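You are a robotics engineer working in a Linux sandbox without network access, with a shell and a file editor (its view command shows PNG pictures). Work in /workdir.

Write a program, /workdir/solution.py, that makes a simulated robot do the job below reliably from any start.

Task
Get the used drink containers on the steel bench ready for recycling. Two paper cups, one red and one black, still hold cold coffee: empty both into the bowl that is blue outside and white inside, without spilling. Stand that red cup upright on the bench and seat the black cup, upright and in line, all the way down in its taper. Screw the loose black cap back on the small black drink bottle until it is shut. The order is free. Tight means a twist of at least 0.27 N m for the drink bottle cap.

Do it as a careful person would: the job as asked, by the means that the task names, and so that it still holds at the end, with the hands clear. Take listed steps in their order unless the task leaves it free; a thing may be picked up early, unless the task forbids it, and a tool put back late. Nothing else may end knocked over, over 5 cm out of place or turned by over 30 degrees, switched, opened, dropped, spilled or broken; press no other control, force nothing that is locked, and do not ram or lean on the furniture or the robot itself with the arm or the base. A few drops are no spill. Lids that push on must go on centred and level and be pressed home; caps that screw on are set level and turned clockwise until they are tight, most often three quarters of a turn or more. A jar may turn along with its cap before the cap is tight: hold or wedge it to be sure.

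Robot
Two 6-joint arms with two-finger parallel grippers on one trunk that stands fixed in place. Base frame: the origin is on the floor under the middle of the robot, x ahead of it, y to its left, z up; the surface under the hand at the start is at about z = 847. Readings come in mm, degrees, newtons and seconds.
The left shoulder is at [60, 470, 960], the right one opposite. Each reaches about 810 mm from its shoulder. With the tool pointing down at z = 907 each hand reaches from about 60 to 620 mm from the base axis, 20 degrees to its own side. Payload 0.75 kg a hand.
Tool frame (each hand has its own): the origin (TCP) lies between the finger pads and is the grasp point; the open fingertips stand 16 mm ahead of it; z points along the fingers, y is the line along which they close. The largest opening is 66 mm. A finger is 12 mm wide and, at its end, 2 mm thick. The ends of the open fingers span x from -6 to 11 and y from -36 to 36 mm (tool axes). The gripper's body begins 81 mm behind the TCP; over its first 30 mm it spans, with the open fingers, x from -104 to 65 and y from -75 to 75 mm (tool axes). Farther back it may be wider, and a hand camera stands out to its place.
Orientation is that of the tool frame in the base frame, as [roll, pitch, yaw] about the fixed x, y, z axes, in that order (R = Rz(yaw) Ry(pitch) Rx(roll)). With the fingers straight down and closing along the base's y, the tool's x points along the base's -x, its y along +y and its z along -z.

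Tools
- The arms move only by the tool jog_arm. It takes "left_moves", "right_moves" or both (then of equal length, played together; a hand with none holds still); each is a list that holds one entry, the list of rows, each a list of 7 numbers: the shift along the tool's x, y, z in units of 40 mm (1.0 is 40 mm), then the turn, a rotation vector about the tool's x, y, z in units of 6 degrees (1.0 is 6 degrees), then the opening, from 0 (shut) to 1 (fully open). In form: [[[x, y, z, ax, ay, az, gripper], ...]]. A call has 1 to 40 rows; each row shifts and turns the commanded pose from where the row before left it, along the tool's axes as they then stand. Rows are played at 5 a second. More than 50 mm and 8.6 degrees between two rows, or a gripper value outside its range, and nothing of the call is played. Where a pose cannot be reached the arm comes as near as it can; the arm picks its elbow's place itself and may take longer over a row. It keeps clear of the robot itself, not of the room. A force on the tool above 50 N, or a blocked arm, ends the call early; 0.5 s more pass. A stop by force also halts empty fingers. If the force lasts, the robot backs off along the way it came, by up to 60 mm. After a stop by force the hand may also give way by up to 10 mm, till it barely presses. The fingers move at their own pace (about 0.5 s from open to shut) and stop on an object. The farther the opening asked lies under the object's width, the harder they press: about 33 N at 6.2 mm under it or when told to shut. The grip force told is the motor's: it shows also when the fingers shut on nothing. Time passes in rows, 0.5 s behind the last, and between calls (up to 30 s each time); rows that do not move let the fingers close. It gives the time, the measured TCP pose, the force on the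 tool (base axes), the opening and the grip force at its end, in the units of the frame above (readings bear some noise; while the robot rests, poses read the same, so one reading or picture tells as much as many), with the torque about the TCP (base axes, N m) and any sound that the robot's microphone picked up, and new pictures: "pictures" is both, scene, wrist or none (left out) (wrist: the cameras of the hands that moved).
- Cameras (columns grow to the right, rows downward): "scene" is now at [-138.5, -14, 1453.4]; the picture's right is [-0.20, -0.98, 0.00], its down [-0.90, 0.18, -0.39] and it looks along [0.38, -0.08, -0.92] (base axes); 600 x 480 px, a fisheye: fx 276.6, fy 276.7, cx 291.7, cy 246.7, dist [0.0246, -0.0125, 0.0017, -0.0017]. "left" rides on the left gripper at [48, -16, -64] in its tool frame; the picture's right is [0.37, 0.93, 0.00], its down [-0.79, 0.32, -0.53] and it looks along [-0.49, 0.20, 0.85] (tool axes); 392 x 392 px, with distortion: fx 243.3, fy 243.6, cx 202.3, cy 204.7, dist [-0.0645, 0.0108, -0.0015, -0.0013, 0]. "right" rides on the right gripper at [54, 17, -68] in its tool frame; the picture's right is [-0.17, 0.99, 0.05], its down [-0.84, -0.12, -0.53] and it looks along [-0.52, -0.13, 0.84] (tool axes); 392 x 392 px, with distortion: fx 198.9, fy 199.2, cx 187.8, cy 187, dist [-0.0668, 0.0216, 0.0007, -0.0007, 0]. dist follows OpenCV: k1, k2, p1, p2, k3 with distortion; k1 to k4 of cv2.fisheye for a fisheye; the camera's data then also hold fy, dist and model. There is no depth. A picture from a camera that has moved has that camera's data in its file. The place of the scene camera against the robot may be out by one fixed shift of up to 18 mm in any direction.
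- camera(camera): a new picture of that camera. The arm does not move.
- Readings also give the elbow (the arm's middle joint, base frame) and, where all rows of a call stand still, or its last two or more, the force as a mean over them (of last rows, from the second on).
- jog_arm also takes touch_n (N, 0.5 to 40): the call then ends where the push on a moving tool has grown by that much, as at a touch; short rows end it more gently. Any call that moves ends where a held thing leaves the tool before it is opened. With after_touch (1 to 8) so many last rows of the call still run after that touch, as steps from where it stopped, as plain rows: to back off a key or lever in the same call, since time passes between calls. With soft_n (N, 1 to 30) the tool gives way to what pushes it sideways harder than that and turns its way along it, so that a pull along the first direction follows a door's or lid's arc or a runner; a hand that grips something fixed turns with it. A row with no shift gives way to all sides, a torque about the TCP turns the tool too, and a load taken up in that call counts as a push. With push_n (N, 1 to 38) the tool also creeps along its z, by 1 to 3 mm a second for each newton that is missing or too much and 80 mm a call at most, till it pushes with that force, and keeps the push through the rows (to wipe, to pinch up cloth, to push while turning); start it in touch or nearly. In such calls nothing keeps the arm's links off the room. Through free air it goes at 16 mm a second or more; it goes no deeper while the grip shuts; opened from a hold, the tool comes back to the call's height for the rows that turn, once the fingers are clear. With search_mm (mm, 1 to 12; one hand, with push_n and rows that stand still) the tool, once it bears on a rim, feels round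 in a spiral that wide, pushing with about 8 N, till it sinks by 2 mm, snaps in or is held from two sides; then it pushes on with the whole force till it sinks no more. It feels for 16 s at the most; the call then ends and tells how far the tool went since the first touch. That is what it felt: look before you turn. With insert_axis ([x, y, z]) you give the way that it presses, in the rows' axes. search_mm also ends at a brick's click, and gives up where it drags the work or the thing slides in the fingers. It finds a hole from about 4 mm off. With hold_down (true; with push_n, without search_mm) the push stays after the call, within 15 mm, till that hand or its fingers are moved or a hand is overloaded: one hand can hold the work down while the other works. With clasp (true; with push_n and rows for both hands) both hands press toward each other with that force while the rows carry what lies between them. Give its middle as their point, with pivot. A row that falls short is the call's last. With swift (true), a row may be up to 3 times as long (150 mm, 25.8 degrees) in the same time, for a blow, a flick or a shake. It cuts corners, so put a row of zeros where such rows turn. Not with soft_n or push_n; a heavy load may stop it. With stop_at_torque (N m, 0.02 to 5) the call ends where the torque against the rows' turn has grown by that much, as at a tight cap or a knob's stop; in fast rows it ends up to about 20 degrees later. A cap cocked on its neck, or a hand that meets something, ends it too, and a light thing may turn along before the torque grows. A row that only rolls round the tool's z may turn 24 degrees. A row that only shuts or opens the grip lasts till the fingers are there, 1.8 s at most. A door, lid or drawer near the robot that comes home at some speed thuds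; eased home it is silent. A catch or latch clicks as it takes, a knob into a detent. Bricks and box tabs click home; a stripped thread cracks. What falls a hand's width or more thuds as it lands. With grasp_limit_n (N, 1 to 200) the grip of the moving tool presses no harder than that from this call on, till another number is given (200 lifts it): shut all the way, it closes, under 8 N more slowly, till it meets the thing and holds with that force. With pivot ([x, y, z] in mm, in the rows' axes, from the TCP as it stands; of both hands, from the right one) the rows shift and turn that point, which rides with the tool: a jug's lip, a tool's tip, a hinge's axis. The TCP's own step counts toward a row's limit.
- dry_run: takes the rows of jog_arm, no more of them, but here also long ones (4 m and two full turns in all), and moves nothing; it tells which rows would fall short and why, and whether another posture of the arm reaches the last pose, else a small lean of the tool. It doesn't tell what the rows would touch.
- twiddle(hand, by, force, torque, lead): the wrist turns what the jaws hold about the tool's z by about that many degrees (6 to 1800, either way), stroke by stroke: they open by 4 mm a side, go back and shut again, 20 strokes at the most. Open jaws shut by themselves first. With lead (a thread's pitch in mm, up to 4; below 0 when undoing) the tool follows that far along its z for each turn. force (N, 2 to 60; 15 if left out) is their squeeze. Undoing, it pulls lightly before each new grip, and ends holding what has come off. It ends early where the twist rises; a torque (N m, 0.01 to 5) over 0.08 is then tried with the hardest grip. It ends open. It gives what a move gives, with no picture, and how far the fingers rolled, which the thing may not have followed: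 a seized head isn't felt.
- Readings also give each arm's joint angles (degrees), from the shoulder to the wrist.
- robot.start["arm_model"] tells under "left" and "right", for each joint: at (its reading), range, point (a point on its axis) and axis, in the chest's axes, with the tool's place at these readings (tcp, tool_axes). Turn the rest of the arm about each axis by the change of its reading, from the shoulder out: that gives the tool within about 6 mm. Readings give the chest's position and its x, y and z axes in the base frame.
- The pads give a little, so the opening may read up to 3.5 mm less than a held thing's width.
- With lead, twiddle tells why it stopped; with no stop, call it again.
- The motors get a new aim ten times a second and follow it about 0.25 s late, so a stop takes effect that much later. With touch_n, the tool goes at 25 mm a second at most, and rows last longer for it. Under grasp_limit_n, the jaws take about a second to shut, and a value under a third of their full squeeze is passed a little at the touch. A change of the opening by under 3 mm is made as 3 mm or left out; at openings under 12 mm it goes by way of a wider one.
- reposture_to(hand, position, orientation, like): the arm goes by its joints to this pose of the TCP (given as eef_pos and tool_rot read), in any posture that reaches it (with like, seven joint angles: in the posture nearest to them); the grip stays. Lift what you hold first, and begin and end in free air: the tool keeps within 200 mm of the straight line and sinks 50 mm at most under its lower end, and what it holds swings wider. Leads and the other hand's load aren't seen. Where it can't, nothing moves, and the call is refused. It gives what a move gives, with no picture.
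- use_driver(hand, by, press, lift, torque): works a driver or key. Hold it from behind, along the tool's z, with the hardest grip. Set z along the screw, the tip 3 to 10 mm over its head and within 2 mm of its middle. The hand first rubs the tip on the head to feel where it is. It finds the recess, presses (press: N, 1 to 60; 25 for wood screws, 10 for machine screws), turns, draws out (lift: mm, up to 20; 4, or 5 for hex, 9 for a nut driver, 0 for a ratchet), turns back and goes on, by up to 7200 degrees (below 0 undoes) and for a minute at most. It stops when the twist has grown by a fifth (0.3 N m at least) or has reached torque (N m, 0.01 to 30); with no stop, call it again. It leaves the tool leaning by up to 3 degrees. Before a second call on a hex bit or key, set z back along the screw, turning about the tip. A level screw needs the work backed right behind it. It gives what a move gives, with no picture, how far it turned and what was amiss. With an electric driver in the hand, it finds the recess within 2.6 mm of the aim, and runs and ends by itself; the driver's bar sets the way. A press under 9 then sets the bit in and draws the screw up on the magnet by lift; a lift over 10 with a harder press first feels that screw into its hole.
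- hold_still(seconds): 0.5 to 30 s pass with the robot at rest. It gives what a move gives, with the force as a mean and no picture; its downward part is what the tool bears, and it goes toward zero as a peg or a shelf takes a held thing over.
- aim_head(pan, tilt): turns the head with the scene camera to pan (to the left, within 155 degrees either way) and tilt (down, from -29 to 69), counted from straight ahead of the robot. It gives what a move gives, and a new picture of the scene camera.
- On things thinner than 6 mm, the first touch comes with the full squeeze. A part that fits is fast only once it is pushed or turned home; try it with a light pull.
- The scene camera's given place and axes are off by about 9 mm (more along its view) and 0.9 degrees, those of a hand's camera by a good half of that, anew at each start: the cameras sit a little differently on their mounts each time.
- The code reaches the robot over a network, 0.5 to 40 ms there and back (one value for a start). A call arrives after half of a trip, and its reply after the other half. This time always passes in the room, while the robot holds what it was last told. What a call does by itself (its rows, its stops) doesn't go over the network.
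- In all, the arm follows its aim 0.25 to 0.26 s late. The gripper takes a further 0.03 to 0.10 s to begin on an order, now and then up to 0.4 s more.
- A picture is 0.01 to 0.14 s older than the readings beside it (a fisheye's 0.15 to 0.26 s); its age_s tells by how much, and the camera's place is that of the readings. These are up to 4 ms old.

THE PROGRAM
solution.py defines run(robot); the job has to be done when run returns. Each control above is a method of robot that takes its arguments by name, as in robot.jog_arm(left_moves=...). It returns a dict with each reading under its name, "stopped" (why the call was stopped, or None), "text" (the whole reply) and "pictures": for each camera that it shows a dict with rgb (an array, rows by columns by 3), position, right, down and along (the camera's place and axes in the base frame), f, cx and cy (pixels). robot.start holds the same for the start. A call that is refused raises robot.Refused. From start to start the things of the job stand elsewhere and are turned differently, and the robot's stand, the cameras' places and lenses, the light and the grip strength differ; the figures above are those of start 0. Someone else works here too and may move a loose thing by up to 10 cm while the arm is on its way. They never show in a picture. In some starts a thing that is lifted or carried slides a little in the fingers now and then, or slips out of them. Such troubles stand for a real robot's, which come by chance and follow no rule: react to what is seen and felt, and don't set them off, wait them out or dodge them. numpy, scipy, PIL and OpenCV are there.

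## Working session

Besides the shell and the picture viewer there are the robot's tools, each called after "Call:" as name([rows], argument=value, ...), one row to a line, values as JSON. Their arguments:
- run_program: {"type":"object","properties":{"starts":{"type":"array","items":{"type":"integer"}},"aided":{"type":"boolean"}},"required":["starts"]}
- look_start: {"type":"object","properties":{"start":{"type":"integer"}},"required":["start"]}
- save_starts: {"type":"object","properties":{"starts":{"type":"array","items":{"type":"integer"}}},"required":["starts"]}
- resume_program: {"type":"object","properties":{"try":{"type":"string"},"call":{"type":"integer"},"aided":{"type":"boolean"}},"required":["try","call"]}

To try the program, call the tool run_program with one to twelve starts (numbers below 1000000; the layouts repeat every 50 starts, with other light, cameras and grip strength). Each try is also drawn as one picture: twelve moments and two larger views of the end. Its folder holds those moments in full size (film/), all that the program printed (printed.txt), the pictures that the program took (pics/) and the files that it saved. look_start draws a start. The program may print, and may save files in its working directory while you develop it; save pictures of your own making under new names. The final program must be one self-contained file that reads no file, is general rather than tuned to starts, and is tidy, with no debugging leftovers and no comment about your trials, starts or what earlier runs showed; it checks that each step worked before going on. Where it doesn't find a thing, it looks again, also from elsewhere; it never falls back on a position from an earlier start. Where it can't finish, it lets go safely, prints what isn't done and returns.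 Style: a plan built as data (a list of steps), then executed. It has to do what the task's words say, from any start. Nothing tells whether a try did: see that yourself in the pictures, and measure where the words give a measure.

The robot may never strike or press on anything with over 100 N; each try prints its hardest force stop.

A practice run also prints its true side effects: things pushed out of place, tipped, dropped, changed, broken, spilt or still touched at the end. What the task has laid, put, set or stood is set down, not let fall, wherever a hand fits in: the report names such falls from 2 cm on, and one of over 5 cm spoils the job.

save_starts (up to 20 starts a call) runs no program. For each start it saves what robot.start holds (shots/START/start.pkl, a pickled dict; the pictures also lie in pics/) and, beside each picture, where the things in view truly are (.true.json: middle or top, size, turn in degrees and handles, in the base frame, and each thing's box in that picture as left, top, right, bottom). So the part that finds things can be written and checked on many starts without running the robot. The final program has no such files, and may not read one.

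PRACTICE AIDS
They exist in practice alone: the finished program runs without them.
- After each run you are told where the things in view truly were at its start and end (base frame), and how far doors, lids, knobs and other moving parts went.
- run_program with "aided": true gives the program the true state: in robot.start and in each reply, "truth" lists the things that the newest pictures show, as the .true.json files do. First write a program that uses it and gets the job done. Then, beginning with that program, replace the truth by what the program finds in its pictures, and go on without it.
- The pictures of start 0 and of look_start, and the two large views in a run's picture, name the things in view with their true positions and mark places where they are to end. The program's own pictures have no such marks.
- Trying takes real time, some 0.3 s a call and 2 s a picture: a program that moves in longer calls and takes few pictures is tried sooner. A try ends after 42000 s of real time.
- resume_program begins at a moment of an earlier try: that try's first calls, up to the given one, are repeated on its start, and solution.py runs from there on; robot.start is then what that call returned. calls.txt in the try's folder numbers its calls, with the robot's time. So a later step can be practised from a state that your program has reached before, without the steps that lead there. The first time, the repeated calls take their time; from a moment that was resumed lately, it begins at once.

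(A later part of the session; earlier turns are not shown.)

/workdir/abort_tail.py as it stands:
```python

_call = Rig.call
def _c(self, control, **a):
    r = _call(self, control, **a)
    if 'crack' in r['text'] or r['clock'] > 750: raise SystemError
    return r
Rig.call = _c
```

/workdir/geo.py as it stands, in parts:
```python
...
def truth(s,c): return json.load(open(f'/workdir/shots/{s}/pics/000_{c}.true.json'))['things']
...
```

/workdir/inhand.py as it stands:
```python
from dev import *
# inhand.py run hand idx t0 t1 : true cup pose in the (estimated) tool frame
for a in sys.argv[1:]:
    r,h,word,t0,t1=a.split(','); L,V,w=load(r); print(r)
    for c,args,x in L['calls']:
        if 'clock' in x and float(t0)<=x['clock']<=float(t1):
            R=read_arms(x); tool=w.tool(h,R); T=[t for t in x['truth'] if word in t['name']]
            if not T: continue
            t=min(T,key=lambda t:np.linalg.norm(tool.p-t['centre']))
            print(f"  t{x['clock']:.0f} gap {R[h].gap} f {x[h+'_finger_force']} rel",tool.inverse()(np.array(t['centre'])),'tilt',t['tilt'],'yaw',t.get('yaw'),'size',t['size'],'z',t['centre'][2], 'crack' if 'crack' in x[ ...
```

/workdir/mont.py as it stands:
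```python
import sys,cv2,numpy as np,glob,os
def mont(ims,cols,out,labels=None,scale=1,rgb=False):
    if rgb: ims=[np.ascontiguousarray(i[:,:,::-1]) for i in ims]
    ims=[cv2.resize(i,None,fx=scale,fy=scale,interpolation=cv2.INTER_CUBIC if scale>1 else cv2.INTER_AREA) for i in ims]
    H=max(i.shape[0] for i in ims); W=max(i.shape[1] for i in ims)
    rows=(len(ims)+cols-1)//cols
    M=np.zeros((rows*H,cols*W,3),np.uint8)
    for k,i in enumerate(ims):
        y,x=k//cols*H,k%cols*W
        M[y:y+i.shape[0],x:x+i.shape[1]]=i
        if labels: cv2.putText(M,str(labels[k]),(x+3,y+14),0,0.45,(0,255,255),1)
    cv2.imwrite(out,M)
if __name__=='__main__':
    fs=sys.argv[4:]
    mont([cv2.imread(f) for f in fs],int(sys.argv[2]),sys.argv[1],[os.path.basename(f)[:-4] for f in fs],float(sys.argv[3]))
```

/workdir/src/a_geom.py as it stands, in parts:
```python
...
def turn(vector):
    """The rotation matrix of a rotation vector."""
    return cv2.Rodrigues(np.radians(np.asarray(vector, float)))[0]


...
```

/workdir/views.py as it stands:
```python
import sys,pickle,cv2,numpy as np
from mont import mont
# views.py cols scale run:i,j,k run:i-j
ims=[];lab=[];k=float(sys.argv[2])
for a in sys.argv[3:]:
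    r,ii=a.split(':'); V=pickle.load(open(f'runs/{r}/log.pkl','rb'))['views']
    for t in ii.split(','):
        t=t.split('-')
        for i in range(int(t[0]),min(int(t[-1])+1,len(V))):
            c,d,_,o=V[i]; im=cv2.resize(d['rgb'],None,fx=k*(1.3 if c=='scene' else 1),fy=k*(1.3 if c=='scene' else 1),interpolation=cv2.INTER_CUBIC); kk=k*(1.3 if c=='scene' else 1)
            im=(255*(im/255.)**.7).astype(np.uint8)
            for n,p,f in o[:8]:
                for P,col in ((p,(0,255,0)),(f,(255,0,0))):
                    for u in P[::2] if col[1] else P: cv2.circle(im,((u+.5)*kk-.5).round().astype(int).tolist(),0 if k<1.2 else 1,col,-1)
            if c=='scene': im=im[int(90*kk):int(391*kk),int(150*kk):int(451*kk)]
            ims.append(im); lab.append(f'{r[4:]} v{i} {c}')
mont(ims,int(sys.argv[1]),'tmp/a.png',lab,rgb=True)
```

```bash
cd /workdir
n=$(grep -n "Trouble" runs/029_start52/out.txt | head -1 | cut -d: -f1); sed -n $((n-62)),$((n))p runs/029_start52/out.txt | grep -vE "sight.*(bowl|red cup|cap )|settle" | sed 's/  */ /g' | cut -c1-130; python3 inhand.py 029_start52,right,"empty drink",250,300 | sed 's/size \[.*\]//' | grep -v "gap 6[56].* tilt 0" | head -24
```

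```text
 c159 t229 w292/30 r 1r z963.8 F [-22.3 -10.5 30.1] gap 64.20 0.00 
 c160 t230 w293/30 r 1r z963.8 F [-30.6 -7.7 29.5] gap 64.20 0.10 
 c161 t231 w295/30 r 1r z963.9 F [-26.5 -5.5 29.5] gap 64.00 0.00 
 c162 t231 w296/30 r 1r z964.1 F [-26.8 -3.0 29.9] gap 64.00 0.00 
 c163 t232 w297/30 r 1r z964.1 F [-25.9 -3.6 29.3] gap 64.00 0.10 
 c164 t233 w298/30 r 1r z964.3 F [-23.0 -1.4 29.7] gap 63.80 0.10 
 c165 picture v41 right
 sight v41 right bottle ag 0.86 seen 0.64 chi 3 [ 0.6 2.4 -0.7 2.1 -0.3 1.0] 
 c166 t234 w300/30 r 5r z964.2 F [-25.1 -1.3 28.1] gap 63.80 0.00 
 c167 t235 w301/30 r 1r z964.2 F [-27.5 0.1 27.5] gap 63.80 0.10 
 c168 t236 w302/30 r 1r z964.3 F [-31.6 2.3 26.8] gap 64.20 0.10 
 c169 t237 w303/30 r 1r z964.3 F [-27.8 2.9 28.9] gap 64.20 0.00 
 c170 t237 w304/30 r 1r z964.3 F [-28.8 3.8 27.4] gap 64.20 0.10 
 c171 t238 w305/30 r 1r z964.3 F [-28.0 3.7 26.0] gap 64.20 0.10 
 c172 t239 w306/30 r 1r z964.3 F [-27.3 3.7 26.9] gap 64.20 0.10 
 c173 t240 w307/30 r 1r z964.3 F [-28.4 4.5 26.5] gap 64.20 0.10 
 c174 t240 w307/30 r 1r z964.3 F [-27.7 4.6 26.7] gap 64.20 0.10 
 c175 t242 w310/30 r 2r {'grasp_limit_n': 7} z965.0 F [-9.6 8.2 26.0] gap 50.20 4.30 
 c176 t244 w313/30 r 5r z966.3 F [-0.1 7.6 -1.3] gap 48.40 4.20 
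 c177 picture v42 right
 sight v42 right bottle ag 0.71 seen 0.56 chi -0 [ 1.4 3.0 1.4 -1.3 0.1 1.9] 
 c178 t248 w319/31 r 14r z972.7 F [-13.0 -8.0 -0.8] gap 47.50 7.30 
 c179 picture v43 right
 sight v43 right bottle ag 0.74 seen 0.53 chi -5 [ 1.0 -2.0 -12.9 1.5 18.8 -4.9] 
 c180 t252 w326/31 r 19r z960.0 F [2.6 2.9 8.2] gap 47.20 6.70 
 c181 t253 w327/31 r 1r z959.7 F [-4.8 -2.8 -4.9] gap 47.20 6.20 
 c182 t254 w328/31 r 1r z961.2 F [-1.2 -1.2 -6.9] gap 47.20 6.30 
 c183 t254 w329/31 r 1r z961.8 F [ 2.9 -0.1 -7.2] gap 47.20 6.30 
 c184 t255 w330/31 r 1r z962.6 F [-1.7 0.6 -9.8] gap 47.20 6.50 
 c185 t256 w331/31 r 1r z966.8 F [ 4.3 0.6 -9.1] gap 47.20 6.30 
 c186 t257 w332/31 r 1r z964.6 F [1.7 2.6 6.2] gap 47.20 6.40 
 touch 4 1.11
 c187 t258 w333/31 r 2r z959.9 F [-0.1 -1.0 4.6] gap 47.20 6.70 
 touch 7 5.84
 c188 t258 w334/31 r 1r z959.4 F [3.7 0.6 6.3] gap 47.10 6.10 
 touch 10 6.32
 c189 t259 w336/31 r 2r z957.3 F [-1.0 -0.9 4.2] gap 65.10 0.10 
 c190 t262 w337/31 r 8r z975.3 F [-2.1 1.8 -9.1] gap 65.10 0.00 
 c191 picture v44 right
 sight v44 right bottle ag 0.21 seen 0.54 chi 16 [15.1 -0.4 6.6 1.9 1.4 -4.5] MISS
 Trouble the bottle isn't standing where it was set down
029_start52
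  t252 gap 47.2 f 6.7 rel [28.1 -1.3  2.5] tilt 21 yaw -121.0  z 942.0 
  t253 gap 47.2 f 6.2 rel [27.6 -0.8  2.9] tilt 22 yaw -120.0  z 942.0 
  t254 gap 47.2 f 6.3 rel [27.4 -1.2  1.8] tilt 21 yaw -120.0  z 944.0 
  t254 gap 47.2 f 6.3 rel [27.0 -1.4  2.1] tilt 21 yaw -120.0  z 945.0 
  t255 gap 47.2 f 6.5 rel [27.8 -1.5  2.3] tilt 21 yaw -120.0  z 945.0 
  t256 gap 47.2 f 6.3 rel [27.1 -1.4  2.0] tilt 22 yaw -120.0  z 950.0 
  t257 gap 47.2 f 6.4 rel [27.8 -1.6  2.1] tilt 22 yaw -120.0  z 947.0 
  t258 gap 47.2 f 6.7 rel [27.1 -1.5  1.9] tilt 22 yaw -120.0  z 943.0 
  t258 gap 47.1 f 6.1 rel [27.4 -1.3  2.5] tilt 22 yaw -120.0  z 942.0 
  t259 gap 65.1 f 0.1 rel [ 63.1 -45.1  82.8] tilt 90 yaw 24.0  z 884.0 
  t262 gap 65.1 f 0.0 rel [ 62.7 -50.6 157.2] tilt 91 yaw 24.0  z 883.0 
  t267 gap 65.1 f 0.0 rel [-103.7  421.0  276.9] tilt 91 yaw 24.0  z 883.0 
  t267 gap 65.1 f 0.1 rel [-103.1  421.3  277.0] tilt 91 yaw 24.0  z 883.0 
  t271 gap 47.1 f 0.0 rel [-103.1  421.3  277.0] tilt 91 yaw 24.0  z 883.0 
  t276 gap 47.1 f 0.0 rel [45.4 21.1 61.6] tilt 91 yaw 24.0  z 883.0 
  t279 gap 47.1 f 0.0 rel [53.1 14.7 24.1] tilt 91 yaw 24.0  z 883.0 
  t280 gap 47.1 f 0.1 rel [51.2 15.4 25.8] tilt 91 yaw 24.0  z 883.0 
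  t280 gap 47.1 f 0.0 rel [51.4 14.8 29.1] tilt 91 yaw 24.0  z 883.0 
  t283 gap 47.1 f 0.1 rel [53.6 12.8 -6.1] tilt 91 yaw 21.0  z 883.0 
  t284 gap 47.1 f 0.0 rel [54.1 13.4 -7.1] tilt 91 yaw 21.0  z 883.0 
  t285 gap 47.2 f 0.0 rel [ 55.4  15.1 -11.2] tilt 91 yaw 20.0  z 883.0 
  t285 gap 47.1 f 0.1 rel [ 55.4  16.0 -11.0] tilt 91 yaw 20.0  z 883.0 
  t286 gap 47.1 f 0.0 rel [ 56.0  16.3 -11.0] tilt 91 yaw 20.0  z 883.0 
```

```bash
cd /workdir && n=$(grep -n "c159 t229" runs/029_start52/out.txt | head -1 | cut -d: -f1); sed -n $((n-42)),$((n))p runs/029_start52/out.txt | grep -vE "sight.*(bowl|red cup|cap )" | sed 's/  */ /g' | cut -c1-110 | tail -24;  python3 views.py 3 1 029_start52:38-43
```

```text
 c147 t219 w279/30 r 1r z979.2 F [ 1.1 -15.0 25.6] gap 64.70 0.00 
 settle right [ 5.6 -5.7 12.7] 2.54 [ 0.6 0.6 0.5 -0.2 -0.4 0.3]
 c148 t220 w280/30 r 1r z979.2 F [ 1.1 -17.9 30.8] gap 64.90 0.10 
 settle right [ 5.6 -5.6 12.6] 2.52 [ 1.2 1.2 1.0 -0.5 -0.6 0.9]
 c149 t220 w281/30 r 1r z979.4 F [ 10.1 -19.4 37.0] gap 64.90 0.00 
 settle right [ 5.6 -5.4 12.6] 2.68 [ 1.5 1.5 1.3 -0.9 -0.6 1.5]
 c150 t221 w282/30 r 1r z979.3 F [ 8.2 -18.8 38.1] gap 65.00 0.00 
 settle right [ 5.3 -5.0 12.4] 2.72 [ 1.5 1.5 1.5 -1.4 -0.6 1.5]
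 c151 t222 w282/30 r 1r z979.1 F [ 7.1 -17.5 36.6] gap 65.10 0.20 
 settle right [ 4.9 -4.8 12.1] 2.63 [ 1.5 1.5 1.5 -1.5 -0.5 1.5]
 c152 t222 w283/30 r 1r z979.1 F [ -0.1 -16.0 33.9] gap 65.30 0.00 
 settle right [ 4.5 -4.7 12.0] 2.54 [ 1.5 1.5 1.5 -1.5 -0.5 1.5]
 c153 t223 w284/30 r 1r z979.1 F [ 0.7 -15.9 33.5] gap 65.30 0.00 
 settle right [ 4.5 -4.7 12.0] 2.54 [ 1.5 1.5 1.5 -1.5 -0.5 1.5]
 c154 t224 w285/30 r 1r z979.1 F [ -0.7 -17.2 33.9] gap 65.30 0.00 
 c155 picture v40 right
 sight v40 right bottle ag 0.90 seen 0.72 chi 4 [-0.6 3.2 -0.5 1.0 -0.1 0.6] 
 c156 t227 w290/30 r 12r z963.4 F [-11.4 -15.3 37.1] gap 64.20 0.10 
 settle right [-4.4 1.0 14.8] 3.30 [ 1.5 1.5 1.5 -1.5 -0.5 1.5]
 c157 t228 w290/30 r 1r z963.7 F [-30.0 -14.1 30.6] gap 64.40 0.00 
 settle right [-4.3 1.3 15.1] 3.12 [ 1.4 1.5 1.3 -1.1 -0.5 1.5]
 c158 t228 w291/30 r 1r z963.8 F [-23.1 -13.1 30.6] gap 64.20 0.10 
 settle right [-2.7 2.7 15.2] 2.81 [ 1.1 1.5 1.0 -0.8 -0.5 1.5]
 c159 t229 w292/30 r 1r z963.8 F [-22.3 -10.5 30.1] gap 64.20 0.00 
```

View /workdir/tmp/a.png

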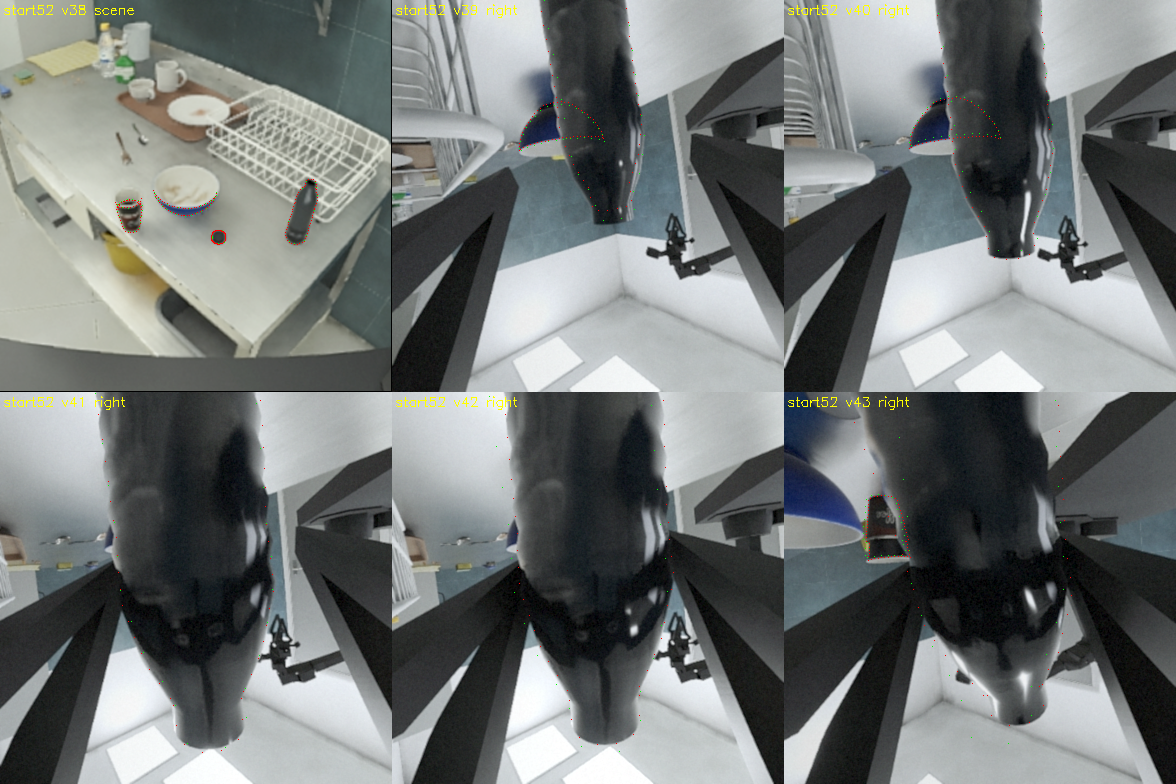

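```bash
cd /workdir
cat geo.py | head -30; cat t_reach.py | head -20; python3 - <<'E'
from dev import *
print([(t['name'],t.get('size')) for t in geo.truth(9,'scene')])
o=[]
for st in range(40):
    T=geo.truth(st,'scene'); B=[t for t in T if t['name']=='steel bench top'][0]; Rb=turn(Z*B['yaw']); loc=lambda p:((np.array(p)-B['top'])@Rb)[:2].round().astype(int)
    r=[t for t in T if 'rack' in t['name']]; b=[t for t in T if 'empty drink' in t['name']]
    o.append(f"{st}:{B['yaw']:.0f} "+(f"{loc(r[0]['centre'])} {r[0]['yaw']-B['yaw']:.0f}" if r else '')+(f" b{loc(b[0]['centre'])}" if b else ''))
print(' | '.join(o))
E
```

```text
import numpy as np, cv2, pickle, json
from scipy.spatial.transform import Rotation as Rot
def camR(p): return np.array([p['right'],p['down'],p['along']],float).T
def proj_c(p,Q):
    Q=np.atleast_2d(Q); d=p['dist']
    if p['model']=='fisheye':
        r=np.hypot(Q[:,0],Q[:,1])+1e-12; th=np.arctan2(r,Q[:,2])
        td=th*(1+d[0]*th**2+d[1]*th**4+d[2]*th**6+d[3]*th**8)
        x,y=Q[:,0]/r*td,Q[:,1]/r*td
    else:
        a,b=Q[:,0]/Q[:,2],Q[:,1]/Q[:,2]; r2=a*a+b*b; k=1+d[0]*r2+d[1]*r2**2+d[4]*r2**3
        x=a*k+2*d[2]*a*b+d[3]*(r2+2*a*a); y=b*k+d[2]*(r2+2*b*b)+2*d[3]*a*b
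    return np.c_[p['f']*x+p['cx'],p['fy']*y+p['cy']]
def proj(p,P,R=None,t=None):
    R=camR(p) if R is None else R; t=np.array(p['position']) if t is None else t
    return proj_c(p,(np.atleast_2d(P)-t)@R)
def start(s): return pickle.load(open(f'/workdir/shots/{s}/start.pkl','rb'))
def truth(s,c): return json.load(open(f'/workdir/shots/{s}/pics/000_{c}.true.json'))['things']
def toolR(d,h): return Rot.from_euler('xyz',d[h+'_tool_rot'],degrees=True).as_matrix()
def rays(p,uv):
    uv=np.asarray(uv,float).reshape(-1,1,2); K=np.array([[p['f'],0,p['cx']],[0,p['fy'],p['cy']],[0,0,1]])
    if p['model']=='fisheye':
        x=(uv[:,0,0]-p['cx'])/p['f']; y=(uv[:,0,1]-p['cy'])/p['fy']; td=np.hypot(x,y)+1e-12; th=td.copy(); d=p['dist']
        for _ in range(8): th=td/(1+d[0]*th**2+d[1]*th**4+d[2]*th**6+d[3]*th**8)
        return np.c_[x/td*np.sin(th),y/td*np.sin(th),np.cos(th)]
    n=cv2.undistortPointsIter(uv,K,np.array(p['dist']),None,None,(3,30,1e-8)).reshape(-1,2); v=np.c_[n,np.ones(len(n))]
    return v/np.linalg.norm(v,axis=1)[:,None]
def joints(d,h): return np.radians(np.array(d[h+'_joint angles'])[[0,1,3,4,5,6]])
def model_fk(m,q,frames=False):
    idx=[0,1,3,4,5,6]; T=np.eye(4); ax=[];pt=[]
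from dev import *
def ideal(s):
    d=geo.start(s); R=read_arms(d); T=true_places(geo.truth(s,'scene'))
    for c in HANDS:
        for n,p in true_places(geo.truth(s,c)).items():
            if n not in T and 'cup' not in n: T[n]=p
    for h in HANDS: R[h].pose=about_shoulder(h,*PARKED); R[h].joints=solve_joints(h,R[h].pose)
    w=World(R); w.x[w.part['bench']]=T['bowl'][2]
    for n,p in T.items(): w.put(n,p,1)
    return w
def job(s):
    w=ideal(s); f=lambda c:'-' if c==np.inf else f'{c:.1f}'; o=f'{s:2d}'
    for n in ('red cup','black cup'):
        o+=' '+n[:3]+' '+'/'.join(f(min(best_heading(Planner(w,h,[n]),g,w.place(n))[0] for g in CUP_GRIPS)) for h in HANDS)
    o+=' pour '
    for h in HANDS:
        b=cheapest(best_pour(Planner(w,h,[],('red cup',g)),g,w.place('bowl')) for g in CUP_GRIPS); o+=f(b[0])+(f'@{abs(b[2])}' if b[0]<99 else '')+'/'
    hull=cv2.convexHull(np.array([w.place(n)[:2] for n in w.standing],np.float32))
    w.forget('red cup'); w.forget('black cup')
    for n in ('bottle','cap'):
[('used paper cup', [57.0, 54.0, 58.0]), ('used bowl', [150.0, 148.0, 68.0]), ('steel bench top', [1590.0, 736.0]), ('used paper cup', [57.0, 54.0, 58.0]), ('empty drink bottle', [50.0, 50.0, 162.0]), ('drink bottle cap', [31.0, 30.0, 12.0])]
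0:-89  b[512 -59] | 1:-84  b[ 585 -130] | 2:-135  b[ 700 -103] | 3:-87  b[ 511 -190] | 4:-96  b[ 607 -169] | 5:-84  b[ 629 -177] | 6:-89  b[ 548 -316] | 7:-95  b[593 -87] | 8:-84  b[ 610 -312] | 9:-87  b[672 -34] | 10:-94  b[552 -32] | 11:-85  b[ 668 -134] | 12:-86  b[ 687 -124] | 13:-88  b[672 -22] | 14:-97  b[ 564 -153] | 15:-96  b[ 671 -137] | 16:-89  b[556 -34] | 17:-95  b[673 -86] | 18:-88  b[ 617 -185] | 19:-90  b[ 599 -107] | 20:-88  b[ 669 -146] | 21:-95  b[ 693 -156] | 22:-94  b[665 -43] | 23:-91  b[ 591 -117] | 24:-97  b[ 698 -110] | 25:-86  b[ 668 -221] | 26:-85  b[ 516 -232] | 27:-90  b[ 545 -183] | 28:-95  b[582 -68] | 29:-93  b[572 -74] | 30:-90  b[652 -94] | 31:-97  b[618 -79] | 32:-92  b[ 659 -243] | 33:-86  b[ 614 -158] | 34:-84  b[ 649 -145] | 35:-92  b[549 -33] | 36:-94  b[757 -43] | 37:-92  b[ 589 -110] | 38:-85  b[681   0] | 39:-95  b[617 -90]
```

```bash
cd /workdir && ls -la && wc -l src/*.py && cat build.py
```

```text
total 260
drwxr-xr-x  8 agent agent  4096 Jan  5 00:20 .
drwxr-xr-x 22 root  root   4096 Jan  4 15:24 ..
-rw-r--r--  1 agent agent   174 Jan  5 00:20 abort_tail.py
-rw-r--r--  1 agent agent  4323 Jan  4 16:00 ba.py
-rw-r--r--  1 agent agent   656 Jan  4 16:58 build.py
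-rw-r--r--  1 agent agent  1656 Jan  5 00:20 dev.py
-rw-r--r--  1 agent agent  5451 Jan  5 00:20 devtail.py
-rw-r--r--  1 agent agent   359 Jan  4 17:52 ed.py
-rw-r--r--  1 agent agent   229 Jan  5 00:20 exp_tail.py
-rw-r--r--  1 agent agent  1635 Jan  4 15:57 explib.py
-rw-r--r--  1 agent agent  1411 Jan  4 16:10 fing.py
-rw-r--r--  1 agent agent  1546 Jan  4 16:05 fing0.py
-rw-r--r--  1 agent agent  3493 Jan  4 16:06 fing1.py
-rw-r--r--  1 agent agent  3098 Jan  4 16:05 geo.py
-rw-r--r--  1 agent agent   652 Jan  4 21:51 grips.py
-rw-r--r--  1 agent agent   699 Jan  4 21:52 inhand.py
-rw-r--r--  1 agent agent   797 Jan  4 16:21 mont.py
drwxr-xr-x  2 agent agent  4096 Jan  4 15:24 pics
-rw-r--r--  1 agent agent   812 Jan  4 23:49 relyaw.py
drwxr-xr-x 73 agent agent  4096 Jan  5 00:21 runs
drwxr-xr-x 42 agent agent  4096 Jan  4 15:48 shots
-rwxr-xr-x  1 agent agent   231 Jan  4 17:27 show.sh
-rw-r--r--  1 agent agent  6987 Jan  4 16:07 shp.py
-rw-r--r--  1 agent agent  1616 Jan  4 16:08 shp2.py
-rw-r--r--  1 agent agent  2599 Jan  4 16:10 shp3.py
-rw-r--r--  1 agent agent  1015 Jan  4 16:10 shp4.py
-rw-r--r--  1 agent agent  1637 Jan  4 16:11 shp5.py
-rw-r--r--  1 agent agent 87788 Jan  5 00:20 solution.py
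drwxr-xr-x  2 agent agent  4096 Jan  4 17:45 src
drwxr-xr-x  3 agent agent  4096 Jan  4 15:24 start0
-rw-r--r--  1 agent agent   539 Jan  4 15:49 summ.py
-rw-r--r--  1 agent agent  3614 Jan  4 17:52 t_dry.py
-rw-r--r--  1 agent agent  2034 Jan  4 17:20 t_reach.py
-rw-r--r--  1 agent agent  1148 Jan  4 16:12 t_scene.py
-rw-r--r--  1 agent agent  1422 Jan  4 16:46 t_world.py
-rw-r--r--  1 agent agent   395 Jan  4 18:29 tilt.py
drwxr-xr-x  2 agent agent  4096 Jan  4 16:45 tmp
-rw-r--r--  1 agent agent   719 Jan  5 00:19 twists.py
-rw-r--r--  1 agent agent  1000 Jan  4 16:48 views.py
  242 src/a_geom.py
  211 src/b_vision.py
  275 src/c_world.py
  253 src/d_motion.py
  124 src/e_rig.py
  223 src/f_skills.py
  190 src/g_cups.py
  171 src/h_bottle.py
   69 src/i_plan.py
 1758 total
import sys,glob,pickle,base64,zlib
s=''.join(open(f).read() for f in sorted(glob.glob('src/*.py')))
if sys.argv[1]=='final': s=''.join(l for l in s.splitlines(True) if not l.rstrip().endswith('# DEV'))
else:
    for f in sys.argv[2:]:
        if ':' in f:
            r,n=f.split(':'); sn=pickle.load(open(f'runs/{r}/log.pkl','rb'))['snaps'][int(n)]; sn['n']=int(n)
            s+='\nRESUME=%r\n'%base64.b64encode(zlib.compress(pickle.dumps(sn)))
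        elif f.isdigit(): s+='\nPLAN=PLAN[%s:]\n'%f
        else: s+=open(f).read()
    s+=open('devtail.py').read()
open('solution.py','w').write(s); compile(s,'s','exec'); print(len(s.splitlines()),'lines')
```

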